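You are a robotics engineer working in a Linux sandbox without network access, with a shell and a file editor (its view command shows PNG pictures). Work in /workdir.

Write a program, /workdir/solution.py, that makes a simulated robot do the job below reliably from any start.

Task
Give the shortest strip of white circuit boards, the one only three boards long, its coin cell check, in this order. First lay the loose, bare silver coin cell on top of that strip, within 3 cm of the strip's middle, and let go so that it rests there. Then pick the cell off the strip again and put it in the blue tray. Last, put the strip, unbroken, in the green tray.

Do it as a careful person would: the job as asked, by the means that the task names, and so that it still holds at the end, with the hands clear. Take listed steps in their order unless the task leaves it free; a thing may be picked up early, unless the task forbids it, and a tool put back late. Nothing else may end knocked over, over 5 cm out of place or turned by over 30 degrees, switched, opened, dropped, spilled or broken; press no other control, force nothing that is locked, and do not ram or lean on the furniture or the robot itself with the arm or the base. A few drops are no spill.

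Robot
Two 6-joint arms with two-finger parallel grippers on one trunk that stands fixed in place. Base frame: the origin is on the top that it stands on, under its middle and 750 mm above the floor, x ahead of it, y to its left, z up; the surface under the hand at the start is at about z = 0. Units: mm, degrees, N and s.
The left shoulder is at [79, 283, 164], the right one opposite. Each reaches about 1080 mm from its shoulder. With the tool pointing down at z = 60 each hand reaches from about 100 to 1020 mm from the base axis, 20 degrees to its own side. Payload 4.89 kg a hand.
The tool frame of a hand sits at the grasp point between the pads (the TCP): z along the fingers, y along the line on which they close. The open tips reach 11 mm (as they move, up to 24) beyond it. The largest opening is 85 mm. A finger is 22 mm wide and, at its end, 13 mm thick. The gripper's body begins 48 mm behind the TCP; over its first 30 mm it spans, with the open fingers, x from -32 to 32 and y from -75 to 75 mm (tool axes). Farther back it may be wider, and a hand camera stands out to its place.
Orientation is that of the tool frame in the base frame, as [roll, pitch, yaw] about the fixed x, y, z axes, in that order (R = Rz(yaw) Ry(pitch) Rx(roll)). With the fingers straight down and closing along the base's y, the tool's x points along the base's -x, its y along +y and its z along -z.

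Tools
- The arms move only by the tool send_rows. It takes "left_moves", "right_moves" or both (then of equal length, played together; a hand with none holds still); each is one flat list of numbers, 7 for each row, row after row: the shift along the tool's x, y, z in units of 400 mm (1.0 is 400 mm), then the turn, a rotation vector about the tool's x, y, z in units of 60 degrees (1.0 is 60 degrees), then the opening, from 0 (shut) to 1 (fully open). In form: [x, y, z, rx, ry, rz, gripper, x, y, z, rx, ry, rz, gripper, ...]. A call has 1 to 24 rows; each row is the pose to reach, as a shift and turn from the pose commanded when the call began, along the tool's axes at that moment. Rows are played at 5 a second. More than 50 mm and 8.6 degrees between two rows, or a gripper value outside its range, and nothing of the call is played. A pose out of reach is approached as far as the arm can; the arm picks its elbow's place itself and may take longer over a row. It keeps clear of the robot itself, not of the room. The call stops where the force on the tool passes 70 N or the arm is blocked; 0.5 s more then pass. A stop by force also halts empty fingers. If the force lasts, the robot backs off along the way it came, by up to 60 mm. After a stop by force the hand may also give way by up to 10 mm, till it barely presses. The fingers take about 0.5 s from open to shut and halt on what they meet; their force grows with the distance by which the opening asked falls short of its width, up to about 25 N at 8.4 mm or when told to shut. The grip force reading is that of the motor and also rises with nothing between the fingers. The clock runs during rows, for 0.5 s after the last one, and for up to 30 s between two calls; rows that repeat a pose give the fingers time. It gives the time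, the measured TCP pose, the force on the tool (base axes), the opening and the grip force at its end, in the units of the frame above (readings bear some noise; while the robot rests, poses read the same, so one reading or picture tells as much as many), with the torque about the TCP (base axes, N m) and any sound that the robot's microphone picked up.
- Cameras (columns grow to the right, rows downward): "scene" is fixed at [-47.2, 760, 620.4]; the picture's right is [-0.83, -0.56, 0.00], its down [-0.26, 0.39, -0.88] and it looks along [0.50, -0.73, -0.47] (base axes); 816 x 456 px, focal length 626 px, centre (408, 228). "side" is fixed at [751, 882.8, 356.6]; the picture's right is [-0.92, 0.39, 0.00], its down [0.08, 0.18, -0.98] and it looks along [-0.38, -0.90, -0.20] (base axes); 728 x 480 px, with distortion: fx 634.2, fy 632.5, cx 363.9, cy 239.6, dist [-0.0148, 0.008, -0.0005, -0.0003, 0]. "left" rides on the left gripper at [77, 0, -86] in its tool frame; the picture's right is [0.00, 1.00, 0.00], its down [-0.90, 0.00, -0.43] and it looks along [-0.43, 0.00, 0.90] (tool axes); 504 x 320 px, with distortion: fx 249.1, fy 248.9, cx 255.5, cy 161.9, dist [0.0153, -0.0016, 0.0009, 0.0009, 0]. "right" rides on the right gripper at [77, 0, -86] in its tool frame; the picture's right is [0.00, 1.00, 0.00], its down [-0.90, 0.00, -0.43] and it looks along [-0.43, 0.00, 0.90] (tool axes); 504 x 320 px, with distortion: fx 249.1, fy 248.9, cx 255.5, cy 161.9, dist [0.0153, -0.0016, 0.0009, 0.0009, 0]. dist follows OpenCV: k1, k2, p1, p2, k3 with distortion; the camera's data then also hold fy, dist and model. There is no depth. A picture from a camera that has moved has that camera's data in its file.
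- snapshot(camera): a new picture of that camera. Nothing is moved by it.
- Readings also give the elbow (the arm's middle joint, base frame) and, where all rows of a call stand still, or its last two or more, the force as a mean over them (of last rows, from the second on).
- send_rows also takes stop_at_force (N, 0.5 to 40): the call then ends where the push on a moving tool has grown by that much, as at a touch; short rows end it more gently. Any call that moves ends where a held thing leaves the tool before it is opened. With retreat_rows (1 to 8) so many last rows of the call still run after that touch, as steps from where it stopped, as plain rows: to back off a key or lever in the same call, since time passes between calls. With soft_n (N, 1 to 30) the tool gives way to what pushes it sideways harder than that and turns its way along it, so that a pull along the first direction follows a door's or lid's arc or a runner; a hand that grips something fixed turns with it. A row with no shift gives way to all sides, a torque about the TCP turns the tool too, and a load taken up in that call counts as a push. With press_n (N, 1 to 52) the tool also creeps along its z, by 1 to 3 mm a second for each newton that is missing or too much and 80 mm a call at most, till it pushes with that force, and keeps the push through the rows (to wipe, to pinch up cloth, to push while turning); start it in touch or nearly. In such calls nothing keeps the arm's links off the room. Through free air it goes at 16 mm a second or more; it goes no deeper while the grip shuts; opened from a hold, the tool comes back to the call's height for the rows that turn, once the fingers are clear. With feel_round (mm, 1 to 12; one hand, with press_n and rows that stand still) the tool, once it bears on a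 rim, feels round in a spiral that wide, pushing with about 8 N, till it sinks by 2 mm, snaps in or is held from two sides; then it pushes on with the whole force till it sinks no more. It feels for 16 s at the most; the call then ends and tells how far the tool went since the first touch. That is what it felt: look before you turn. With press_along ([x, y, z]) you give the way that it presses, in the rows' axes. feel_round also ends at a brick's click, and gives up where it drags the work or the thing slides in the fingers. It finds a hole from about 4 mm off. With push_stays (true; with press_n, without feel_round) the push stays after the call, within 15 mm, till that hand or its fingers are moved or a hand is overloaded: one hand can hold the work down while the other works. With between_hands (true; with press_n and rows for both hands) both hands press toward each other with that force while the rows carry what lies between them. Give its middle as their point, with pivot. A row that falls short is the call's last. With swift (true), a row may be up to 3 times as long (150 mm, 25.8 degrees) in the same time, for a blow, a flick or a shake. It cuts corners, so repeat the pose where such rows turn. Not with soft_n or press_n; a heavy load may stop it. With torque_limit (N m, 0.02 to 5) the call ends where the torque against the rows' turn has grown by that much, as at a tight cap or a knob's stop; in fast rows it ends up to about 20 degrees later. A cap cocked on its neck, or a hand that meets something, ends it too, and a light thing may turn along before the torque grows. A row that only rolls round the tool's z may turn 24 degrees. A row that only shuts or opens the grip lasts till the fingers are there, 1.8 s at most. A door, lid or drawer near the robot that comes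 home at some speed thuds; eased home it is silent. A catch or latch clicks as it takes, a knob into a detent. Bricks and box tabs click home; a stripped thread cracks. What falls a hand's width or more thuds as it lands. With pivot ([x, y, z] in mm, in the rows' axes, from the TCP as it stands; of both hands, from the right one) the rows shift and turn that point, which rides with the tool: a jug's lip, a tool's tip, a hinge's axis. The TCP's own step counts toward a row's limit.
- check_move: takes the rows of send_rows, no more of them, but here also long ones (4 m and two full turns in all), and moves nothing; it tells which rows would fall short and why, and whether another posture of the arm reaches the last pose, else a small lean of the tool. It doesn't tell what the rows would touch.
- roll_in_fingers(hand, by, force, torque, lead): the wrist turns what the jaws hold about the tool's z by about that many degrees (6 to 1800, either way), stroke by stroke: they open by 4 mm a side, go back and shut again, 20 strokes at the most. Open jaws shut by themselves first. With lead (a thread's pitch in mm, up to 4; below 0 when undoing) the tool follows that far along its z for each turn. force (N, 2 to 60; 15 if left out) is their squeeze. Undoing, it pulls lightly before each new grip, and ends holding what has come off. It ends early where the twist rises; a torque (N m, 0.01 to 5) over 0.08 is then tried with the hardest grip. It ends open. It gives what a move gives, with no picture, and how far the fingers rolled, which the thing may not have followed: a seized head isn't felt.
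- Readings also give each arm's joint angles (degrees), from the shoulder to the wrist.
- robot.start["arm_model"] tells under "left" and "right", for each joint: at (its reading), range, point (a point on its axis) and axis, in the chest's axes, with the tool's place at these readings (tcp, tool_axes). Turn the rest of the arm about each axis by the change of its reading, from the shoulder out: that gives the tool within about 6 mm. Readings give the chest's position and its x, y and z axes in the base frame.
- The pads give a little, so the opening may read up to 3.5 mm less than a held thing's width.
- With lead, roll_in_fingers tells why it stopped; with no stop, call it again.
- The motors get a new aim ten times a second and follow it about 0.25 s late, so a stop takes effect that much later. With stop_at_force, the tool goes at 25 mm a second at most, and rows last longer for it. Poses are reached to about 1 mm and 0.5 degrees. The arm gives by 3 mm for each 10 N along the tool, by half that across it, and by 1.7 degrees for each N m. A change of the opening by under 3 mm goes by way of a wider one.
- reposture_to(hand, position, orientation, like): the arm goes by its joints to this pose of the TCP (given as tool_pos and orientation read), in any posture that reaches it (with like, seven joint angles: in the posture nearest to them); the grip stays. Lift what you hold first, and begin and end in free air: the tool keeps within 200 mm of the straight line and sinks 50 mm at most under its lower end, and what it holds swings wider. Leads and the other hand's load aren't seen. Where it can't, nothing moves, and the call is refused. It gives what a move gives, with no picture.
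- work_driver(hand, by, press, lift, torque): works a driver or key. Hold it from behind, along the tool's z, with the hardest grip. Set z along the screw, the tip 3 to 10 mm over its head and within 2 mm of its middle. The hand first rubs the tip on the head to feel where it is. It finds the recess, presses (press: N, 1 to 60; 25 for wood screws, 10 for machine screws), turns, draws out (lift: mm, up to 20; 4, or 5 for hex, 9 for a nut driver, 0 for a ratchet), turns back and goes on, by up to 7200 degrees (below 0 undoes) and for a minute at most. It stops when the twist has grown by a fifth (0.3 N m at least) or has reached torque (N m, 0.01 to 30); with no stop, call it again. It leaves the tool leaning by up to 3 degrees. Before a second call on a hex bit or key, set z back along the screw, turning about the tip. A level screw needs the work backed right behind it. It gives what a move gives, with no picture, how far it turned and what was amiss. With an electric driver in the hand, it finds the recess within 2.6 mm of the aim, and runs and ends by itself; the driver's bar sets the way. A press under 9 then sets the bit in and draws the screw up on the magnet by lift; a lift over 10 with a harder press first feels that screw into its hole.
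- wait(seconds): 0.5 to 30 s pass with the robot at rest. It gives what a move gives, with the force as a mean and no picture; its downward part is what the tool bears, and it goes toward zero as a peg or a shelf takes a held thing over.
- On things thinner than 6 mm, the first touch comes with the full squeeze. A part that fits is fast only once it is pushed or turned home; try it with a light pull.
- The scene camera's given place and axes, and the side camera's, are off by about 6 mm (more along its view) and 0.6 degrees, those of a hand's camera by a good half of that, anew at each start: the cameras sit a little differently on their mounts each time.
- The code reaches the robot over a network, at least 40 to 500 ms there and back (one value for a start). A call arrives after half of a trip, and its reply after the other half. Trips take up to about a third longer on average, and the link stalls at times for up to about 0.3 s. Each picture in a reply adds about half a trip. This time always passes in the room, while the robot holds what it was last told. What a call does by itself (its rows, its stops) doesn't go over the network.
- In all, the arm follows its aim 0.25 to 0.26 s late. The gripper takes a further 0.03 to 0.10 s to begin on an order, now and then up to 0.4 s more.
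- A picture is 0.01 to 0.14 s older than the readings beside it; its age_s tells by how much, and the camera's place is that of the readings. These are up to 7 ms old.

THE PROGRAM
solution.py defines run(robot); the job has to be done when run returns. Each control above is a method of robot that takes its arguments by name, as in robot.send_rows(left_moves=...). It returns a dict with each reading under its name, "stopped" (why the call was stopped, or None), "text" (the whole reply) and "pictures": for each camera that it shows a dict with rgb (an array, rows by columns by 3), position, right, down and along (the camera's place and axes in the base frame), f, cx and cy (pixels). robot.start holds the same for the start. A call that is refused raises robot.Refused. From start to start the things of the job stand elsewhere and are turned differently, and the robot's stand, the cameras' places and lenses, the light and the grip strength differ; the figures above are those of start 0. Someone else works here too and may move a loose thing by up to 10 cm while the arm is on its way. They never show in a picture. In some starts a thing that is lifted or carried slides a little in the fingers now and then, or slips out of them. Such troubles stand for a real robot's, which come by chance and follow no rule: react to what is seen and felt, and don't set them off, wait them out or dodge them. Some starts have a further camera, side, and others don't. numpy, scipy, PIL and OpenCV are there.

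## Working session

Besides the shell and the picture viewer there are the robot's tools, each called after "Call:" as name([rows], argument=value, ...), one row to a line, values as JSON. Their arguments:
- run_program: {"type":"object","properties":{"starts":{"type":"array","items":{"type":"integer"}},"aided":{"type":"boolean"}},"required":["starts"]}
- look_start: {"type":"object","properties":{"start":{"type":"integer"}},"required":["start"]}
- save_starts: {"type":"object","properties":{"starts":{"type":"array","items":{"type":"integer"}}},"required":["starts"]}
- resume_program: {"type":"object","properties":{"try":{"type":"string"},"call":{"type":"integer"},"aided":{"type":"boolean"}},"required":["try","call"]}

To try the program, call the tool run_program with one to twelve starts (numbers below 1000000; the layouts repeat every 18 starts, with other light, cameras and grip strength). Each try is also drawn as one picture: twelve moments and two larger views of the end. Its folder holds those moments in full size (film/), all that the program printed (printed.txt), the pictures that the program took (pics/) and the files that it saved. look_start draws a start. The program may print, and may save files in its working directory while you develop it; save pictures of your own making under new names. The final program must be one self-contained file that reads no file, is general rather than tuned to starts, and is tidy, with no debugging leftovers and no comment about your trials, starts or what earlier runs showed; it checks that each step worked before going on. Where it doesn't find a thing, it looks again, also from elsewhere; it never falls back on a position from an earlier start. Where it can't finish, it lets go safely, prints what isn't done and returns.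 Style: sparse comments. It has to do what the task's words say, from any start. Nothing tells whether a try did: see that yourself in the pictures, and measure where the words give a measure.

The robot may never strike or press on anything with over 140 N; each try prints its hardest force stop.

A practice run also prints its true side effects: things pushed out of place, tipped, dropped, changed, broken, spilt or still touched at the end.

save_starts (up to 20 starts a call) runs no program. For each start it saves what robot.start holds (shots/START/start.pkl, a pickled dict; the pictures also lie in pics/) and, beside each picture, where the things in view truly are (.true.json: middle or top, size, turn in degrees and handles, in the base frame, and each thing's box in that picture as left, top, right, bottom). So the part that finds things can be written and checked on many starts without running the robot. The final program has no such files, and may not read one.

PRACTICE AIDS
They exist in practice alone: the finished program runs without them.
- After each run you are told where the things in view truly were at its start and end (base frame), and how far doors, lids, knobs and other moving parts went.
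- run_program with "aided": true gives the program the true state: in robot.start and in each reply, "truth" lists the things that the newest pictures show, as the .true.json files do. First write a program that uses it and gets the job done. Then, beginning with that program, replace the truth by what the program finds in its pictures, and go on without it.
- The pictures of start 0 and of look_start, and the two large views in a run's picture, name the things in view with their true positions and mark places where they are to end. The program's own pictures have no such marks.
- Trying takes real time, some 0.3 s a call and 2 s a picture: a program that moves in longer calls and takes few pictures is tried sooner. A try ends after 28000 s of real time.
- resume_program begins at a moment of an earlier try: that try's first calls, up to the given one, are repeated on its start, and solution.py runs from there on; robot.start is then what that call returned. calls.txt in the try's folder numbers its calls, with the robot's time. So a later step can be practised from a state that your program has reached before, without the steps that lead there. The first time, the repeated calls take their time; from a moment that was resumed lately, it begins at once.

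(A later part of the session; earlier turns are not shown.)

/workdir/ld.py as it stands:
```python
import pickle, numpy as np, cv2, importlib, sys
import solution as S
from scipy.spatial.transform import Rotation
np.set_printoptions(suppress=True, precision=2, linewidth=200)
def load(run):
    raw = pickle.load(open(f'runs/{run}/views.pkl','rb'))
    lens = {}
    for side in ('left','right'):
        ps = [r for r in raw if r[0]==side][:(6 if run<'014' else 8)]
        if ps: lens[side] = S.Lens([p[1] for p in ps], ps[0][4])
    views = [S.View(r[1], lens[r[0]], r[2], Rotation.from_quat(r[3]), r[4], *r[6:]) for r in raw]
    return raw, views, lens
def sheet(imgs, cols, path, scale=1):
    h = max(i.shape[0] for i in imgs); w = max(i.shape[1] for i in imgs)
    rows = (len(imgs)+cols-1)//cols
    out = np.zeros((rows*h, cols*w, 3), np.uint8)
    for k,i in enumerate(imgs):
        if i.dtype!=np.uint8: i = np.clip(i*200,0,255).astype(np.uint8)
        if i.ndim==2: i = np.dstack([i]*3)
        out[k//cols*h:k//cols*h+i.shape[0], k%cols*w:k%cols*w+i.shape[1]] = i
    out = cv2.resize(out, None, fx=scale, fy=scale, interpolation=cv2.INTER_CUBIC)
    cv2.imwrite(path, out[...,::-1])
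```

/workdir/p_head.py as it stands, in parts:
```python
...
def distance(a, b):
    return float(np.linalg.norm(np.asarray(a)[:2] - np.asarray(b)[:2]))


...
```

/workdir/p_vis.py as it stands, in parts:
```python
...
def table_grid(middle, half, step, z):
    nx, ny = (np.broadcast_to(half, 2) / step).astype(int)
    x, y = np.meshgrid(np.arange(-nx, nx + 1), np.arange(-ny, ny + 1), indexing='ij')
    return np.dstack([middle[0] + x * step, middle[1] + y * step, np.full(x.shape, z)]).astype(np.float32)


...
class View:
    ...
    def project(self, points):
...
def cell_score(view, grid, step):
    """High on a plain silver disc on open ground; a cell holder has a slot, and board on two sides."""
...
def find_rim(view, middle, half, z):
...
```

Call:
run_program(starts=[45,46,47,48,50,51,52,53], aided=true)

```text
start 45: the program ran to its end; ended at 356 s after 148 calls; force stops 0; side effects: none; picture: runs/020_start45/film.png
truly, at the start (base frame, mm): coin cell middle [610.0, 204.0, 2.0], turned 124.0 degrees; shortest circuit board strip middle [560.0, 87.0, 3.0], turned 9.0 degrees; parts tray middle [695.0, -120.0, 18.0], turned 90.0 degrees; parts tray middle [675.0, 50.0, 18.0], turned 90.0 degrees; fume fan middle [413.0, 115.0, 60.0], turned 92.0 degrees; fan rotor middle [412.0, 115.0, 60.0], turned to 0.0 degrees (shut 0.0, open 360.0); record button middle [435.0, 383.0, 42.0], slid to -0.0 (shut 0.0, open 2.0); bundled lead middle [481.0, 294.0, 11.0], turned 90.0 degrees; clipper lever middle [625.0, -215.0, 7.0], turned to -0.0 degrees (shut 0.0, open 35.0); small circuit board middle [493.0, 221.0, 3.0], turned -155.0 degrees; nail clipper middle [624.0, -216.0, 3.0], turned to 0.0 degrees (shut -100.0, open 100.0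); key bunch middle [612.0, -249.0, 2.0], turned 90.0 degrees; camera lead middle [514.0, 353.0, 11.0]; plastic pry pick middle [619.0, -271.0, 2.0], turned 90.0 degrees; door key middle [635.0, -238.0, 1.0], turned to 0.0 degrees (shut -100.0, open 100.0); camera lead middle [516.0, 365.0, 12.0]
truly, at the end (base frame, mm): coin cell middle [696.0, -118.0, 6.0], turned -2.0 degrees; shortest circuit board strip middle [677.0, 52.0, 7.0], turned -2.0 degrees; parts tray middle [695.0, -120.0, 18.0], turned 90.0 degrees; parts tray middle [675.0, 50.0, 18.0], turned 90.0 degrees; clipper lever middle [625.0, -215.0, 7.0], turned to -0.0 degrees (shut 0.0, open 35.0); record button middle [435.0, 383.0, 42.0], slid to -0.0 (shut 0.0, open 2.0); nail clipper middle [624.0, -216.0, 3.0], turned to 0.0 degrees (shut -100.0, open 100.0); door key middle [635.0, -238.0, 1.0], turned to 0.0 degrees (shut -100.0, open 100.0); recorder box middle [439.0, 382.0, 21.0], turned 70.0 degrees; power bank lead middle [414.0, 454.0, 6.0]; key bunch middle [612.0, -249.0, 2.0], turned 90.0 degrees; strip of 7 circuit boards middle [491.0, 574.0, 22.0], turned -127.0 degrees; plastic pry pick middle [619.0, -271.0, 2.0], turned 90.0 degrees; strip of 13 circuit boards middle [526.0, 552.0, 16.0], turned -123.0 degrees; strip of 10 circuit boards middle [537.0, 474.0, 9.0], turned -125.0 degrees; mobile phone middle [659.0, -304.0, 5.0], turned 122.0 degrees
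truly, parts that move: fan rotor turns from 0 (shut) to 360 (open) degrees: 0 at the start, 0 to 0 on the way, 0 at the end; record button slides from 0 (shut) to 2 (open) mm: -0 at the start, -0 to -0 on the way, -0 at the end; clipper lever turns from 0 (shut) to 35 (open) degrees: -0 at the start, -0 to -0 on the way, -0 at the end; nail clipper turns from -100 (shut) to 100 (open) degrees: 0 at the start, 0 to 0 on the way, 0 at the end; door key turns from -100 (shut) to 100 (open) degrees: 0 at the start, 0 to 0 on the way, 0 at the end; socket switch turns from -11 (shut) to 11 (open) degrees: -11 at the start, -11 to -11 on the way, -11 at the end; key link turns from -80 (shut) to 80 (open) degrees: 0 at the start, 0 to 0 on the way, 0 at the end
The cell slipped out of the fingers.
The strip slipped out of the fingers.
Done: the cell was laid on the strip and is in the blue tray; the strip is in the green tray.

start 46: the program ran to its end; ended at 495 s after 232 calls; force stops 0; side effects: none; picture: runs/020_start46/film.png
truly, at the start (base frame, mm): coin cell middle [653.0, 132.0, 2.0], turned 143.0 degrees; shortest circuit board strip middle [560.0, -13.0, 3.0], turned 9.0 degrees; parts tray middle [695.0, -220.0, 18.0], turned 90.0 degrees; parts tray middle [675.0, -50.0, 18.0], turned 90.0 degrees; clipper lever middle [625.0, -315.0, 7.0], turned to -0.0 degrees (shut 0.0, open 35.0); nail clipper middle [624.0, -316.0, 3.0], turned to 0.0 degrees (shut -100.0, open 100.0); door key middle [635.0, -338.0, 1.0], turned to 0.0 degrees (shut -100.0, open 100.0); key bunch middle [612.0, -349.0, 2.0], turned 90.0 degrees; plastic pry pick middle [619.0, -371.0, 2.0], turned 90.0 degrees; mobile phone middle [659.0, -404.0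, 5.0], turned 122.0 degrees; strip of 14 circuit boards middle [423.0, -251.0, 17.0], turned -82.0 degrees; strip of 15 circuit boards middle [442.0, -271.0, 4.0], turned -87.0 degrees; strip of 15 circuit boards middle [431.0, -248.0, 9.0], turned -87.0 degrees; strip of 14 circuit boards middle [433.0, -227.0, 3.0], turned -82.0 degrees; strip of 14 circuit boards middle [429.0, -310.0, 16.0], turned -91.0 degrees; camera rig middle [614.0, 227.0, 22.0], turned 90.0 degrees
truly, at the end (base frame, mm): coin cell middle [580.0, -193.0, 5.0], turned 14.0 degrees; shortest circuit board strip middle [560.0, -15.0, 3.0], turned 9.0 degrees; parts tray middle [695.0, -220.0, 18.0], turned 90.0 degrees; parts tray middle [675.0, -50.0, 18.0], turned 90.0 degrees; camera lead plug middle [739.0, 20.0, 3.0], turned 90.0 degrees; camera lead middle [730.0, 120.0, 3.0]; camera rig middle [614.0, 227.0, 22.0], turned 90.0 degrees; small circuit board middle [493.0, 121.0, 3.0], turned -155.0 degrees; fume fan middle [413.0, 15.0, 60.0], turned 92.0 degrees; fan rotor middle [412.0, 15.0, 60.0], turned to 0.0 degrees (shut 0.0, open 360.0); strip of 14 circuit boards middle [422.0, -386.0, 3.0], turned -93.0 degrees; strip of 13 circuit boards middle [437.0, -346.0, 15.0], turned -94.0 degrees; strip of 13 circuit boards middle [435.0, -357.0, 9.0], turned 88.0 degrees; strip of 13 circuit boards middle [416.0, -318.0, 27.0], turned 74.0 degrees; bundled lead middle [481.0, 194.0, 11.0], turned 90.0 degrees; strip of 14 circuit boards middle [443.0, -350.0, 3.0], turned -92.0 degrees
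truly, parts that move: clipper lever turns from 0 (shut) to 35 (open) degrees: -0 at the start, -0 to -0 on the way, -0 at the end; nail clipper turns from -100 (shut) to 100 (open) degrees: 0 at the start, 0 to 0 on the way, 0 at the end; door key turns from -100 (shut) to 100 (open) degrees: 0 at the start, 0 to 0 on the way, 0 at the end; tester arm turns from -40 (shut) to 0 (open) degrees: -40 at the start, -40 to -40 on the way, -40 at the end; fan rotor turns from 0 (shut) to 360 (open) degrees: 0 at the start, 0 to 0 on the way, 0 at the end; record button slides from 0 (shut) to 2 (open) mm: -0 at the start, -0 to -0 on the way, -0 at the end; socket switch turns from -11 (shut) to 11 (open) degrees: -11 at the start, -11 to -11 on the way, -11 at the end; meter needle turns from 0 (shut) to 86 (open) degrees: -0 at the start, -0 to -0 on the way, -0 at the end
The cell slipped out of the fingers.
Stopped: the cell is nowhere to be seen. Not done: put the cell in the blue tray; put the strip in the green tray; see that the cell is still in the blue tray.

start 47: the program ran to its end; ended at 297 s after 129 calls; force stops 0; side effects: none; picture: runs/020_start47/film.png
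truly, at the start (base frame, mm): coin cell middle [485.0, 205.0, 2.0], turned 149.0 degrees; shortest circuit board strip middle [510.0, 137.0, 3.0], turned 9.0 degrees; parts tray middle [645.0, -70.0, 18.0], turned 90.0 degrees; parts tray middle [625.0, 100.0, 18.0], turned 90.0 degrees; camera rig middle [564.0, 377.0, 22.0], turned 90.0 degrees; camera lead middle [495.0, 346.0, 3.0]; fume fan middle [363.0, 165.0, 60.0], turned 92.0 degrees; small circuit board middle [443.0, 271.0, 3.0], turned -155.0 degrees; fan rotor middle [362.0, 165.0, 60.0], turned to 0.0 degrees (shut 0.0, open 360.0); strip of 14 circuit boards middle [373.0, -101.0, 17.0], turned -82.0 degrees; bundled lead middle [431.0, 344.0, 11.0], turned 90.0 degrees; strip of 13 circuit boards middle [366.0, -168.0, 27.0], turned 74.0 degrees; camera lead middle [464.0, 403.0, 11.0]; strip of 15 circuit boards middle [381.0, -98.0, 9.0], turned -87.0 degrees; camera lead middle [466.0, 415.0, 12.0]; strip of 14 circuit boards middle [379.0, -160.0, 16.0], turned -91.0 degrees
truly, at the end (base frame, mm): coin cell middle [644.0, -71.0, 6.0], turned 141.0 degrees; shortest circuit board strip middle [606.0, 95.0, 7.0], turned -18.0 degrees; parts tray middle [645.0, -70.0, 18.0], turned 90.0 degrees; parts tray middle [625.0, 100.0, 18.0], turned 90.0 degrees; clipper lever middle [575.0, -165.0, 7.0], turned to -0.0 degrees (shut 0.0, open 35.0); nail clipper middle [574.0, -166.0, 3.0], turned to 0.0 degrees (shut -100.0, open 100.0); parts tray middle [410.0, -560.0, 18.0], turned 87.0 degrees; door key middle [585.0, -188.0, 1.0], turned to 0.0 degrees (shut -100.0, open 100.0); key bunch middle [562.0, -199.0, 2.0], turned 90.0 degrees; plastic pry pick middle [569.0, -221.0, 2.0],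 turned 90.0 degrees; mobile phone middle [609.0, -254.0, 5.0], turned 122.0 degrees; camera lead plug middle [689.0, 170.0, 3.0], turned 90.0 degrees; strip of 15 circuit boards middle [392.0, -121.0, 4.0], turned -87.0 degrees; strip of 15 circuit boards middle [381.0, -98.0, 9.0], turned -87.0 degrees; strip of 14 circuit boards middle [373.0, -101.0, 17.0], turned -82.0 degrees; strip of 14 circuit boards middle [383.0, -77.0, 3.0], turned -82.0 degrees
truly, parts that move: fan rotor turns from 0 (shut) to 360 (open) degrees: 0 at the start, 0 to 0 on the way, 0 at the end; record button slides from 0 (shut) to 2 (open) mm: -0 at the start, -0 to -0 on the way, -0 at the end; door key turns from -100 (shut) to 100 (open) degrees: 0 at the start, 0 to 0 on the way, 0 at the end; clipper lever turns from 0 (shut) to 35 (open) degrees: -0 at the start, -0 to -0 on the way, -0 at the end; nail clipper turns from -100 (shut) to 100 (open) degrees: 0 at the start, 0 to 0 on the way, 0 at the end; socket switch turns from -11 (shut) to 11 (open) degrees: -11 at the start, -11 to -11 on the way, -11 at the end; clipper link turns from -80 (shut) to 80 (open) degrees: 0 at the start, 0 to 0 on the way, 0 at the end; key link turns from -80 (shut) to 80 (open) degrees: 0 at the start, 0 to 0 on the way, 0 at the end
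The cell slipped out of the fingers.
The strip slipped out of the fingers.
Done: the cell was laid on the strip and is in the blue tray; the strip is in the green tray.

start 48: the program ran to its end; ended at 265 s after 126 calls; force stops 0; side effects: none; picture: runs/020_start48/film.png
truly, at the start (base frame, mm): coin cell middle [493.0, -8.0, 2.0], turned 75.0 degrees; shortest circuit board strip middle [510.0, 87.0, 3.0], turned 9.0 degrees; parts tray middle [645.0, -120.0, 18.0], turned 90.0 degrees; parts tray middle [625.0, 50.0, 18.0], turned 90.0 degrees; camera rig middle [564.0, 327.0, 22.0], turned 90.0 degrees; strip of 13 circuit boards middle [387.0, -246.0, 15.0], turned -94.0 degrees; key bunch middle [562.0, -249.0, 2.0], turned 90.0 degrees; plastic pry pick middle [569.0, -271.0, 2.0], turned 90.0 degrees; camera lead middle [495.0, 296.0, 3.0]; clipper lever middle [575.0, -215.0, 7.0], turned to -0.0 degrees (shut 0.0, open 35.0); strip of 13 circuit boards middle [366.0, -218.0, 27.0], turned 74.0 degrees; nail clipper middle [574.0, -216.0, 3.0], turned to 0.0 degrees (shut -100.0, open 100.0); strip of 14 circuit boards middle [379.0, -210.0, 16.0], turned -91.0 degrees; strip of 13 circuit boards middle [385.0, -257.0, 9.0], turned 88.0 degrees; door key middle [585.0, -238.0, 1.0], turned to 0.0 degrees (shut -100.0, open 100.0); strip of 14 circuit boards middle [393.0, -250.0, 3.0], turned -92.0 degrees
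truly, at the end (base frame, mm): coin cell middle [640.0, -108.0, 6.0], turned 69.0 degrees; shortest circuit board strip middle [629.0, 52.0, 7.0], turned 174.0 degrees; parts tray middle [645.0, -120.0, 18.0], turned 90.0 degrees; parts tray middle [627.0, 50.0, 18.0], turned 89.0 degrees; clipper lever middle [575.0, -215.0, 7.0], turned to -0.0 degrees (shut 0.0, open 35.0); nail clipper middle [574.0, -216.0, 3.0], turned to 0.0 degrees (shut -100.0, open 100.0); door key middle [585.0, -238.0, 1.0], turned to 0.0 degrees (shut -100.0, open 100.0); key bunch middle [562.0, -249.0, 2.0], turned 90.0 degrees; plastic pry pick middle [569.0, -271.0, 2.0], turned 90.0 degrees; parts tray middle [410.0, -610.0, 18.0], turned 87.0 degrees; mobile phone middle [609.0, -304.0, 5.0], turned 122.0 degrees; strip of 14 circuit boards middle [372.0, -286.0, 3.0], turned -93.0 degrees; camera lead plug middle [689.0, 120.0, 3.0], turned 90.0 degrees; strip of 13 circuit boards middle [385.0, -257.0, 9.0], turned 88.0 degrees; strip of 13 circuit boards middle [387.0, -246.0, 15.0], turned -94.0 degrees; strip of 14 circuit boards middle [393.0, -250.0, 3.0], turned -92.0 degrees
truly, parts that move: clipper lever turns from 0 (shut) to 35 (open) degrees: -0 at the start, -0 to -0 on the way, -0 at the end; nail clipper turns from -100 (shut) to 100 (open) degrees: 0 at the start, 0 to 0 on the way, 0 at the end; door key turns from -100 (shut) to 100 (open) degrees: 0 at the start, 0 to 0 on the way, 0 at the end; record button slides from 0 (shut) to 2 (open) mm: -0 at the start, -0 to -0 on the way, -0 at the end; fan rotor turns from 0 (shut) to 360 (open) degrees: 0 at the start, 0 to 0 on the way, 0 at the end; socket switch turns from -11 (shut) to 11 (open) degrees: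 -11 at the start, -11 to -11 on the way, -11 at the end
The cell slipped out of the fingers.
The strip slipped out of the fingers.
Done: the cell was laid on the strip and is in the blue tray; the strip is in the green tray.

start 50: the program ran to its end; ended at 333 s after 142 calls; force stops 0; side effects: none; picture: runs/020_start50/film.png
truly, at the start (base frame, mm): coin cell middle [593.0, 276.0, 2.0], turned 19.0 degrees; shortest circuit board strip middle [510.0, 137.0, 3.0], turned 9.0 degrees; parts tray middle [645.0, -70.0, 18.0], turned 90.0 degrees; parts tray middle [625.0, 100.0, 18.0], turned 90.0 degrees; camera lead middle [680.0, 270.0, 3.0]; camera rig middle [564.0, 377.0, 22.0], turned 90.0 degrees; camera lead plug middle [689.0, 170.0, 3.0], turned 90.0 degrees; camera lead middle [495.0, 346.0, 3.0]; camera lead middle [466.0, 415.0, 12.0]; camera lead middle [464.0, 403.0, 11.0]; strip of 12 circuit boards middle [505.0, 512.0, 3.0], turned -123.0 degrees; strip of 14 circuit boards middle [373.0, -101.0, 17.0], turned -82.0 degrees; strip of 13 circuit boards middle [366.0, -168.0, 27.0], turned 74.0 degrees; strip of 10 circuit boards middle [487.0, 524.0, 9.0], turned -125.0 degrees; strip of 15 circuit boards middle [381.0, -98.0, 9.0], turned -87.0 degrees; strip of 14 circuit boards middle [379.0, -160.0, 16.0], turned -91.0 degrees
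truly, at the end (base frame, mm): coin cell middle [644.0, -71.0, 6.0], turned -115.0 degrees; shortest circuit board strip middle [607.0, 88.0, 7.0], turned 10.0 degrees; parts tray middle [645.0, -70.0, 18.0], turned 90.0 degrees; parts tray middle [625.0, 100.0, 18.0], turned 90.0 degrees; clipper lever middle [575.0, -165.0, 7.0], turned to -0.0 degrees (shut 0.0, open 35.0); nail clipper middle [574.0, -166.0, 3.0], turned to 0.0 degrees (shut -100.0, open 100.0); parts tray middle [410.0, -560.0, 18.0], turned 87.0 degrees; door key middle [585.0, -188.0, 1.0], turned to 0.0 degrees (shut -100.0, open 100.0); key bunch middle [562.0, -199.0, 2.0], turned 90.0 degrees; plastic pry pick middle [569.0, -221.0, 2.0], turned 90.0 degrees; mobile phone middle [609.0, -254.0, 5.0], turned 122.0 degrees; camera lead plug middle [689.0, 170.0, 3.0], turned 90.0 degrees; strip of 15 circuit boards middle [392.0, -121.0, 4.0], turned -87.0 degrees; strip of 14 circuit boards middle [372.0, -236.0, 3.0], turned -93.0 degrees; strip of 15 circuit boards middle [381.0, -98.0, 9.0], turned -87.0 degrees; strip of 14 circuit boards middle [373.0, -101.0, 17.0], turned -82.0 degrees
truly, parts that move: record button slides from 0 (shut) to 2 (open) mm: -0 at the start, -0 to -0 on the way, -0 at the end; door key turns from -100 (shut) to 100 (open) degrees: 0 at the start, 0 to 0 on the way, 0 at the end; clipper lever turns from 0 (shut) to 35 (open) degrees: -0 at the start, -0 to -0 on the way, -0 at the end; nail clipper turns from -100 (shut) to 100 (open) degrees: 0 at the start, 0 to 0 on the way, 0 at the end; fan rotor turns from 0 (shut) to 360 (open) degrees: 0 at the start, 0 to 0 on the way, 0 at the end; socket switch turns from -11 (shut) to 11 (open) degrees: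 -11 at the start, -11 to -11 on the way, -11 at the end; key link turns from -80 (shut) to 80 (open) degrees: 0 at the start, 0 to 0 on the way, 0 at the end
The cell slipped out of the fingers.
The cell slipped out of the fingers.
The strip slipped out of the fingers.
Done: the cell was laid on the strip and is in the blue tray; the strip is in the green tray.

start 51: the program ran to its end; ended at 322 s after 148 calls; force stops 0; side effects: none; picture: runs/020_start51/film.png
truly, at the start (base frame, mm): coin cell middle [635.0, 184.0, 2.0], turned -179.0 degrees; shortest circuit board strip middle [560.0, 87.0, 3.0], turned 9.0 degrees; parts tray middle [695.0, -120.0, 18.0], turned 90.0 degrees; parts tray middle [675.0, 50.0, 18.0], turned 90.0 degrees; clipper lever middle [625.0, -215.0, 7.0], turned to -0.0 degrees (shut 0.0, open 35.0); key bunch middle [612.0, -249.0, 2.0], turned 90.0 degrees; strip of 13 circuit boards middle [437.0, -246.0, 15.0], turned -94.0 degrees; strip of 13 circuit boards middle [416.0, -218.0, 27.0], turned 74.0 degrees; plastic pry pick middle [619.0, -271.0, 2.0], turned 90.0 degrees; nail clipper middle [624.0, -216.0, 3.0], turned to 0.0 degrees (shut -100.0, open 100.0); strip of 14 circuit boards middle [429.0, -210.0, 16.0], turned -91.0 degrees; door key middle [635.0, -238.0, 1.0], turned to 0.0 degrees (shut -100.0, open 100.0); strip of 14 circuit boards middle [440.0, -215.0, 9.0], turned 91.0 degrees; strip of 13 circuit boards middle [435.0, -257.0, 9.0], turned 88.0 degrees; strip of 14 circuit boards middle [443.0, -250.0, 3.0], turned -92.0 degrees; strip of 15 circuit boards middle [442.0, -208.0, 3.0], turned -89.0 degrees
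truly, at the end (base frame, mm): coin cell middle [694.0, -121.0, 6.0], turned 48.0 degrees; shortest circuit board strip middle [678.0, 47.0, 7.0], turned 180.0 degrees; parts tray middle [695.0, -121.0, 18.0], turned 90.0 degrees; parts tray middle [678.0, 51.0, 18.0], turned 91.0 degrees; record button middle [435.0, 383.0, 42.0], slid to -0.0 (shut 0.0, open 2.0); clipper lever middle [625.0, -215.0, 7.0], turned to -0.0 degrees (shut 0.0, open 35.0); nail clipper middle [624.0, -216.0, 3.0], turned to 0.0 degrees (shut -100.0, open 100.0); door key middle [635.0, -238.0, 1.0], turned to 0.0 degrees (shut -100.0, open 100.0); recorder box middle [439.0, 382.0, 21.0], turned 70.0 degrees; power bank lead middle [414.0, 454.0, 6.0]; strip of 7 circuit boards middle [491.0, 574.0, 22.0], turned -127.0 degrees; key bunch middle [612.0, -249.0, 2.0], turned 90.0 degrees; strip of 13 circuit boards middle [526.0, 552.0, 16.0], turned -123.0 degrees; plastic pry pick middle [619.0, -271.0, 2.0], turned 90.0 degrees; strip of 10 circuit boards middle [537.0, 474.0, 9.0], turned -125.0 degrees; mobile phone middle [659.0, -304.0, 5.0], turned 122.0 degrees
truly, parts that move: clipper lever turns from 0 (shut) to 35 (open) degrees: -0 at the start, -0 to -0 on the way, -0 at the end; nail clipper turns from -100 (shut) to 100 (open) degrees: 0 at the start, 0 to 0 on the way, 0 at the end; door key turns from -100 (shut) to 100 (open) degrees: 0 at the start, 0 to 0 on the way, 0 at the end; record button slides from 0 (shut) to 2 (open) mm: -0 at the start, -0 to -0 on the way, -0 at the end; fan rotor turns from 0 (shut) to 360 (open) degrees: 0 at the start, 0 to 0 on the way, 0 at the end; socket switch turns from -11 (shut) to 11 (open) degrees: -11 at the start, -11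 to -11 on the way, -11 at the end; key link turns from -80 (shut) to 80 (open) degrees: 0 at the start, 0 to 0 on the way, 0 at the end
The cell slipped out of the fingers.
The strip slipped out of the fingers.
Done: the cell was laid on the strip and is in the blue tray; the strip is in the green tray.

start 52: the program ran to its end; ended at 304 s after 123 calls; force stops 0; side effects: none; picture: runs/020_start52/film.png
truly, at the start (base frame, mm): coin cell middle [519.0, 55.0, 2.0], turned -32.0 degrees; shortest circuit board strip middle [560.0, 87.0, 3.0], turned 9.0 degrees; parts tray middle [695.0, -120.0, 18.0], turned 90.0 degrees; parts tray middle [675.0, 50.0, 18.0], turned 90.0 degrees; camera rig middle [614.0, 327.0, 22.0], turned 90.0 degrees; mobile phone middle [659.0, -304.0, 5.0], turned 122.0 degrees; plastic pry pick middle [619.0, -271.0, 2.0], turned 90.0 degrees; key bunch middle [612.0, -249.0, 2.0], turned 90.0 degrees; door key middle [636.0, -237.0, 1.0], turned to 0.0 degrees (shut -100.0, open 100.0); camera lead middle [730.0, 220.0, 3.0]; clipper lever middle [625.0, -215.0, 7.0], turned to -0.0 degrees (shut 0.0, open 35.0); camera lead middle [545.0, 297.0, 3.0]; nail clipper middle [624.0, -216.0, 3.0], turned to 0.0 degrees (shut -100.0, open 100.0); camera lead middle [516.0, 365.0, 12.0]; camera lead middle [514.0, 354.0, 11.0]; camera lead middle [523.0, 369.0, 3.0]
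truly, at the end (base frame, mm): coin cell middle [693.0, -121.0, 6.0], turned -71.0 degrees; shortest circuit board strip middle [654.0, 37.0, 7.0], turned 1.0 degrees; parts tray middle [695.0, -120.0, 18.0], turned 90.0 degrees; parts tray middle [675.0, 50.0, 18.0], turned 90.0 degrees; record button middle [435.0, 384.0, 42.0], slid to -0.0 (shut 0.0, open 2.0); clipper lever middle [625.0, -215.0, 7.0], turned to -0.0 degrees (shut 0.0, open 35.0); nail clipper middle [624.0, -216.0, 3.0], turned to 0.0 degrees (shut -100.0, open 100.0); door key middle [636.0, -237.0, 1.0], turned to 0.0 degrees (shut -100.0, open 100.0); recorder box middle [439.0, 382.0, 21.0], turned 70.0 degrees; power bank lead middle [414.0, 455.0, 6.0]; strip of 7 circuit boards middle [491.0, 575.0, 22.0], turned -127.0 degrees; key bunch middle [612.0, -249.0, 2.0], turned 90.0 degrees; strip of 13 circuit boards middle [526.0, 552.0, 16.0], turned -123.0 degrees; strip of 10 circuit boards middle [537.0, 474.0, 9.0], turned -125.0 degrees; plastic pry pick middle [619.0, -271.0, 2.0], turned 90.0 degrees; strip of 13 circuit boards middle [543.0, 540.0, 9.0], turned -125.0 degrees
truly, parts that move: door key turns from -100 (shut) to 100 (open) degrees: 0 at the start, 0 to 0 on the way, 0 at the end; clipper lever turns from 0 (shut) to 35 (open) degrees: -0 at the start, -0 to -0 on the way, -0 at the end; nail clipper turns from -100 (shut) to 100 (open) degrees: 0 at the start, 0 to 0 on the way, 0 at the end; record button slides from 0 (shut) to 2 (open) mm: -0 at the start, -0 to -0 on the way, -0 at the end; fan rotor turns from 0 (shut) to 360 (open) degrees: 0 at the start, 0 to 0 on the way, 0 at the end; socket switch turns from -11 (shut) to 11 (open) degrees: -11 at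 the start, -11 to -11 on the way, -11 at the end; key link turns from -80 (shut) to 80 (open) degrees: 0 at the start, 0 to 0 on the way, 0 at the end
The cell slipped out of the fingers.
The strip slipped out of the fingers.
Done: the cell was laid on the strip and is in the blue tray; the strip is in the green tray.

start 53: the program ran to its end; ended at 445 s after 194 calls; force stops 0; side effects: none; picture: runs/020_start53/film.png
truly, at the start (base frame, mm): coin cell middle [474.0, 178.0, 2.0], turned -56.0 degrees; shortest circuit board strip middle [510.0, 137.0, 3.0], turned 9.0 degrees; parts tray middle [645.0, -70.0, 18.0], turned 90.0 degrees; parts tray middle [625.0, 100.0, 18.0], turned 90.0 degrees; clipper lever middle [575.0, -165.0, 7.0], turned to -0.0 degrees (shut 0.0, open 35.0); key bunch middle [562.0, -199.0, 2.0], turned 90.0 degrees; plastic pry pick middle [569.0, -221.0, 2.0], turned 90.0 degrees; nail clipper middle [574.0, -166.0, 3.0], turned to 0.0 degrees (shut -100.0, open 100.0); door key middle [585.0, -188.0, 1.0], turned to 0.0 degrees (shut -100.0, open 100.0); mobile phone middle [609.0, -254.0, 5.0], turned 122.0 degrees; strip of 13 circuit boards middle [387.0, -196.0, 15.0], turned -94.0 degrees; strip of 13 circuit boards middle [366.0, -168.0, 27.0], turned 74.0 degrees; strip of 14 circuit boards middle [379.0, -160.0, 16.0], turned -91.0 degrees; strip of 14 circuit boards middle [390.0, -165.0, 9.0], turned 91.0 degrees; camera rig middle [564.0, 377.0, 22.0], turned 90.0 degrees; strip of 14 circuit boards middle [393.0, -200.0, 3.0], turned -92.0 degrees
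truly, at the end (base frame, mm): coin cell middle [642.0, -69.0, 6.0], turned -70.0 degrees; shortest circuit board strip middle [613.0, 97.0, 7.0], turned 158.0 degrees; parts tray middle [645.0, -70.0, 18.0], turned 90.0 degrees; parts tray middle [625.0, 100.0, 18.0], turned 90.0 degrees; clipper lever middle [575.0, -165.0, 7.0], turned to -0.0 degrees (shut 0.0, open 35.0); nail clipper middle [574.0, -166.0, 3.0], turned to 0.0 degrees (shut -100.0, open 100.0); parts tray middle [410.0, -560.0, 18.0], turned 87.0 degrees; door key middle [585.0, -188.0, 1.0], turned to 0.0 degrees (shut -100.0, open 100.0); key bunch middle [562.0, -199.0, 2.0], turned 90.0 degrees; plastic pry pick middle [569.0, -221.0, 2.0], turned 90.0 degrees; mobile phone middle [609.0, -254.0, 5.0], turned 122.0 degrees; camera lead plug middle [689.0, 170.0, 3.0], turned 90.0 degrees; strip of 15 circuit boards middle [392.0, -121.0, 4.0], turned -87.0 degrees; strip of 14 circuit boards middle [372.0, -236.0, 3.0], turned -93.0 degrees; strip of 15 circuit boards middle [381.0, -98.0, 9.0], turned -87.0 degrees; strip of 14 circuit boards middle [373.0, -101.0, 17.0], turned -82.0 degrees
truly, parts that move: clipper lever turns from 0 (shut) to 35 (open) degrees: -0 at the start, -0 to -0 on the way, -0 at the end; nail clipper turns from -100 (shut) to 100 (open) degrees: 0 at the start, 0 to 0 on the way, 0 at the end; door key turns from -100 (shut) to 100 (open) degrees: 0 at the start, 0 to 0 on the way, 0 at the end; record button slides from 0 (shut) to 2 (open) mm: -0 at the start, -0 to -0 on the way, -0 at the end; fan rotor turns from 0 (shut) to 360 (open) degrees: 0 at the start, 0 to 0 on the way, 0 at the end; socket switch turns from -11 (shut) to 11 (open) degrees: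 -11 at the start, -11 to -11 on the way, -11 at the end; key link turns from -80 (shut) to 80 (open) degrees: 0 at the start, 0 to 0 on the way, 0 at the end
The cell slipped out of the fingers.
The cell slipped out of the fingers.
The strip slipped out of the fingers.
Done: the cell was laid on the strip and is in the blue tray; the strip is in the green tray.
```

```bash
cd /workdir; python3 ev.py 020 | cut -c1-420; grep -B3 -A4 'FAULT' runs/020_start46/trace.txt | cut -c1-150; cat > t25.py <<'E'
from ld import *
imgs=[]
for run,idx in (('020_start46',None),):
  raw,views,lens=load(run)
  c=np.array(raw[-1][5]['coin cell'][0][:2])
  idx=[i for i,r in enumerate(raw) if S.distance(r[2],c)<100 and i>22 and r[2][2]<200][:3]
  for i in idx:
    g=S.table_grid(c,30,0.5,6); sc=S.cell_score(views[i],g,0.5)
    print(run,i,raw[i][2].round(),sc[50:71,50:71].max(),S.find_rim(views[i],c,15,6))
    im=raw[i][1]['rgb'].copy(); u=views[i].project(np.r_[c,5]); cv2.circle(im,tuple(int(x) for x in u),22,(255,0,0),1); imgs.append(im)
sheet(imgs,3,'v/a.png',1.1)
E
python3 t25.py
```

```text
020_start45 strip110:0.64 cell110:0.60 cell8:0.26 strip12:0.62 strip8:0.50 | #70 FAULT drop_cell2 [616.1 -86.8  45.3], #80 in_tray=F, #113 FAULT drop_strip [578.6  65.3  47.8], #123 in_tray=F
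020_start46 strip110:0.67 cell110:0.43 cell8:0.32 strip12:0.60 | #70 FAULT drop_cell2 [ 639.9 -186.3   45.5], #78 cell  moved 58, #80 see_cell 110=None, #82 see_cell 110=None, #85 see_cell 110=None, #87 see_cell 110=None, #89 see_cell 30=None, #91 see_cell 30=None, #93 see_cell 30=None, #95 see_cell 30=None, #95 survey (, #133 see_cell 30=None, #135 see_cell 30=None, #137 see_cell 30=None, #139 see_cell 30=None, #142
020_start47 strip110:0.69 cell110:0.89 cell8:0.32 strip12:0.62 strip8:0.61 | #69 FAULT drop_cell2 [563.6 -44.6  15. ], #80 in_tray=F, #113 FAULT drop_strip [590.1  91.6  44.3], #121 strip moved 16
020_start48 strip110:0.60 cell110:0.90 cell8:0.32 strip12:0.59 strip8:0.43 | #69 FAULT drop_cell2 [ 641.7 -107.9   45. ], #91 FAULT drop_strip [562.9  49.5  44.8], #99 strip moved 15, #101 in_tray=F
020_start50 strip110:0.67 cell110:0.47 cell8:0.32 strip12:0.61 strip8:0.63 | #47 LEFT, #56 (93.1 G(-80,0,-4)), #87 FAULT drop_cell2 [550.1   6.6  15.5], #95 in_tray=F, #128 FAULT drop_strip [605.7  87.6  45.4]
020_start51 strip110:0.50 cell110:0.88 cell8:0.25 strip12:0.60 strip8:0.48 | #68 FAULT drop_cell2 [609.6 -69.5  13.2], #78 in_tray=F, #111 FAULT drop_strip [614.4  44.7  46.7], #119 strip moved 16, #123 in_tray=F
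020_start52 strip110:0.67 cell110:0.82 cell8:0.32 strip12:0.51 strip8:0.64 | #68 FAULT drop_cell2 [596.4 -30.8  13.6], #76 in_tray=F, #109 FAULT drop_strip [648.3  37.7  45.8]
020_start53 strip110:0.71 cell110:0.35 cell8:0.32 strip12:0.61 cell30:0.62 strip8:0.66 | #68 FAULT drop_cell2 [527.3  77.9  16.3], #76 in_tray=F, #86 LEFT, #91 see_cell 110=None, #93 cell  moved 50, #95 see_cell 110=None, #97 see_cell 110=None, #99 see_cell 110=None, #101 see_cell 30=None, #103 see_cell 30=None, #105 see_cell 30=None, #107 see_cell 30=None, #107 survey (, #144 in_tray=F, #144 (310.0 G(10,0,-8)), #178
 152.8 #69        route [ 608.1 -174.8] [16 16 16 16 16 14 14 14 14 14 14 45 45 45 45 45 45 45 45 45 45]
 157.5 #70        > r 16 [639.9, -186.3, 69.6] w 20.1 F -0.3 
 157.5 #70        TRUTH coin cel [638.0, -187.0, 47.0] 35.0 0
 157.5 #70        FAULT drop_cell2 [ 639.9 -186.3   45.5]
 158.6 #71        > r 3 [639.9, -186.3, 69.6] w 21.1 F 0.4 
 158.6 #71        TRUTH coin cel [580.0, -193.0, 5.0] 14.0 22
 160.0 #72        > r 3 [639.9, -186.3, 69.6] w 12.4 F 0.1 
 161.0 #73        > r 2 [639.9, -186.3, 69.6] w 12.4 F 0.4 
020_start46 23 [ 660. -186.  173.] 0.48914737 [Place(xy=array([ 581.5, -191.5]), yaw=0.0, score=0.6883361339569092)]
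020_start46 24 [ 602. -191.  173.] -0.011962712 [Place(xy=array([ 567., -200.]), yaw=0.0, score=0.2552362084388733)]
020_start46 25 [ 584. -171.  174.] 0.15023744 [Place(xy=array([ 580. , -191.5]), yaw=0.0, score=0.34118473529815674)]
```

View /workdir/v/a.png

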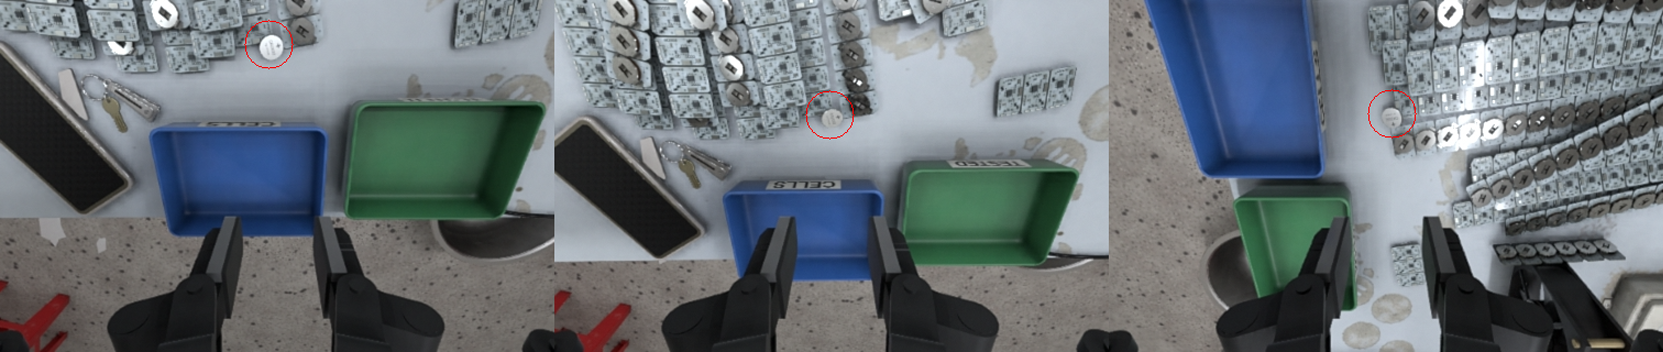

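```bash
cd /workdir && awk '{n=substr($2,2)+0} n>=84 && n<=97 || n>=141 && n<=147' runs/020_start53/trace.txt | cut -c1-170; grep -B3 -A3 'left the tool' runs/020_start50/trace.txt runs/017_start38/trace.txt -h | cut -c1-170; cat > t25.py <<'E'
from ld import *
imgs=[]
for run,idx in (('020_start53',None),):
  raw,views,lens=load(run)
  for i in range(25,33):
    c=np.array(raw[i][5]['coin cell'][0][:2])
    g=S.table_grid(c,30,0.5,3); sc=S.cell_score(views[i],g,0.5)
    print(run,i,raw[i][2].round(),raw[i][5]['coin cell'],sc[50:71,50:71].max(),S.find_rim(views[i],c,15,3))
    im=raw[i][1]['rgb'].copy(); u=views[i].project(np.r_[c,5]); cv2.circle(im,tuple(int(x) for x in u),22,(255,0,0),1); imgs.append(im)
sheet(imgs,4,'v/a.png',0.9)
E
python3 t25.py
```

```text
 180.9 #84      > l 9 [527.7, 76.3, 24.3] w 19.8 F 2.3 
 180.9 #84      TRUTH coin cel [528.0, 76.0, 2.0] 8.0 0
 182.6 #85      > l 4 [527.6, 76.5, 35.1] w 19.8 F -0.7 
 182.6 #85      TRUTH coin cel [528.0, 76.0, 12.0] 8.0 0
 182.6 #85    pick  => True
 182.6 #85    put_in_tray (blue)
 182.6 #85      put_yaw ([643. -68.] 4.0 [  0.  90. 180. 270.]) => 0.0
 182.6 #85      carry ([663. -68.] 0.0)
 182.6 #85        route [535.3  34.2] [16 16 16 14 14 14 14 14 14 14 45 45 45 45 45 45 45 45 45 45 45]
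 188.3 #86        > l 24 [546.8, 24.0, 69.5] w 12.9 F -0.3 stopped in row 16 (left hand): the held thing left the tool; the commanded pose is now the measured one
 188.3 #86        TRUTH coin cel [559.0, 72.0, 2.0] -60.0 180
 190.6 #87        > l 5 [547.0, 24.0, 69.5] w 33.4 F 0.1 
 192.3 #88        > l 5 [546.0, 23.8, 84.3] w 32.6 F -0.4 
 194.1 #89        > l 5 [546.7, 24.2, 173.0] w 32.6 F -0.4 
 194.1 #89      carry  => False
 194.1 #89    locate_cell ()
 195.5 #90      > l 4 [567.4, 24.0, 174.0] w 32.6 F -1.0 
 195.5 #91      snap 25
 195.5 #91      see_cell (. [546.7  24.1] 110) => None
 200.1 #92      > l 14 [546.0, 4.2, 172.8] w 32.6 F 0.5 
 200.1 #93      snap 26
 200.1 #93      see_cell (. [546.7  24.1] 110) => P(558.0,72.8 y0 s0.35)
 202.5 #94      > l 3 [557.9, 54.1, 173.7] w 32.6 F -0.3 
 202.5 #95      snap 27
 202.5 #95      see_cell (. [558.   72.8] 110) => None
 233.2 #96      > l 14 [491.9, 178.5, 172.7] w 32.6 F 0.4 
 233.2 #97      snap 28
 233.2 #97      see_cell (. [472.5 180. ] 110) => None
 304.6 #141        > l 6 [384.5, 70.6, 227.7] w 85.1 F 0.7 
 304.6 #142        snap 49
 336.9 #143      > l 7 [576.8, 74.2, 160.4] w 85.1 F 0.3 
 336.9 #144      snap 50
 336.9 #144      see_cell (. [557.5  71.2] 30) => P(558.5,72.2 y0 s0.62)
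 336.9 #144    in_tray (P(558.5,72.2 y0 s0.62) blue)
 336.9 #144    in_tray  => False
 336.9 #144    plan ([558.5  72.2] 0.0 cell ..) => (310.0 G(10,0,-8))
 336.9 #144    pick (cell P(558.5,72.2 y0 s0.62) 0.0 G(10,0,-8) .)
 339.6 #145      > l 3 [551.3, 70.5, 160.5] w 85.1 F 0.4 
 341.3 #146      > l 3 [551.4, 70.5, 160.4] w 32.7 F 0.8 
 346.8 #147        > l 24 [551.9, 70.4, 49.8] w 32.7 F 0.3 
 110.7 #46      put_yaw ([508. 138.] 6.0 [ 10. 190.]) => 10.0
 110.7 #46      carry ([532.6 142.3] 10.0)
 110.7 #46        route [472.5 149.5] [14 14 14 14 14 14 16 16 16 16 16 16 16 16 16 16 16 16 16 16 16]
 117.9 #47        > l 24 [500.3, 178.3, 41.9] w 14.1 F -0.7 stopped in row 18 (left hand): the held thing left the tool; the commanded pose is now the measured one
 117.9 #47        TRUTH coin cel [505.0, 181.0, 2.0] -17.0 0
 120.2 #48        > l 5 [500.3, 178.2, 41.9] w 33.0 F 0.2 
 122.0 #49        > l 5 [499.7, 179.3, 58.2] w 33.0 F -0.3 
--
 151.6 #67        route [ 619.6 -105.3] [16 16 16 16 16 14 14 14 14 45 45 45 45 45 45 45 45 45 45 45 45]
 158.0 #68        > r 24 [637.6, -109.0, 69.9] w 19.6 F -1.1 
 158.0 #68        TRUTH coin cel [639.0, -109.0, 47.0] 93.0 0
 159.3 #69        > r 9 [661.9, -111.3, 69.2] w 12.6 F 0.0 stopped in row 4 (right hand): the held thing left the tool; the commanded pose is now the measured one
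 159.3 #69        TRUTH coin cel [657.0, -123.0, 6.0] 93.0 0
 161.1 #70        > r 5 [662.0, -111.3, 69.2] w 33.6 F -0.8 
 162.6 #71        > r 5 [661.1, -111.5, 84.2] w 33.6 F 0.1 
020_start53 25 [567.  24. 174.] ([559.0, 72.0, 2.0], -60.0, 180) 0.15533638 []
020_start53 26 [546.   4. 173.] ([559.0, 72.0, 2.0], -60.0, 180) 0.37727514 [Place(xy=array([560.5,  73. ]), yaw=0.0, score=0.3193110227584839)]
020_start53 27 [558.  54. 174.] ([559.0, 72.0, 2.0], -60.0, 180) 0.30673987 [Place(xy=array([559.,  73.]), yaw=0.0, score=0.2779073119163513)]
020_start53 28 [492. 178. 173.] ([559.0, 72.0, 2.0], -60.0, 180) 0.33851606 [Place(xy=array([559. ,  71.5]), yaw=0.0, score=0.3398570418357849)]
020_start53 29 [473. 160. 174.] ([559.0, 72.0, 2.0], -60.0, 180) -1.0 [Place(xy=array([560.,  72.]), yaw=0.0, score=0.31202608346939087)]
020_start53 30 [631. 213. 173.] ([559.0, 72.0, 2.0], -60.0, 180) 0.95352674 [Place(xy=array([559. ,  70.5]), yaw=0.0, score=0.6866995096206665)]
020_start53 31 [611. 190. 174.] ([559.0, 72.0, 2.0], -60.0, 180) -1.0 []
020_start53 32 [ 582. -200.  171.] ([559.0, 72.0, 2.0], -60.0, 180) -1.0 []
```

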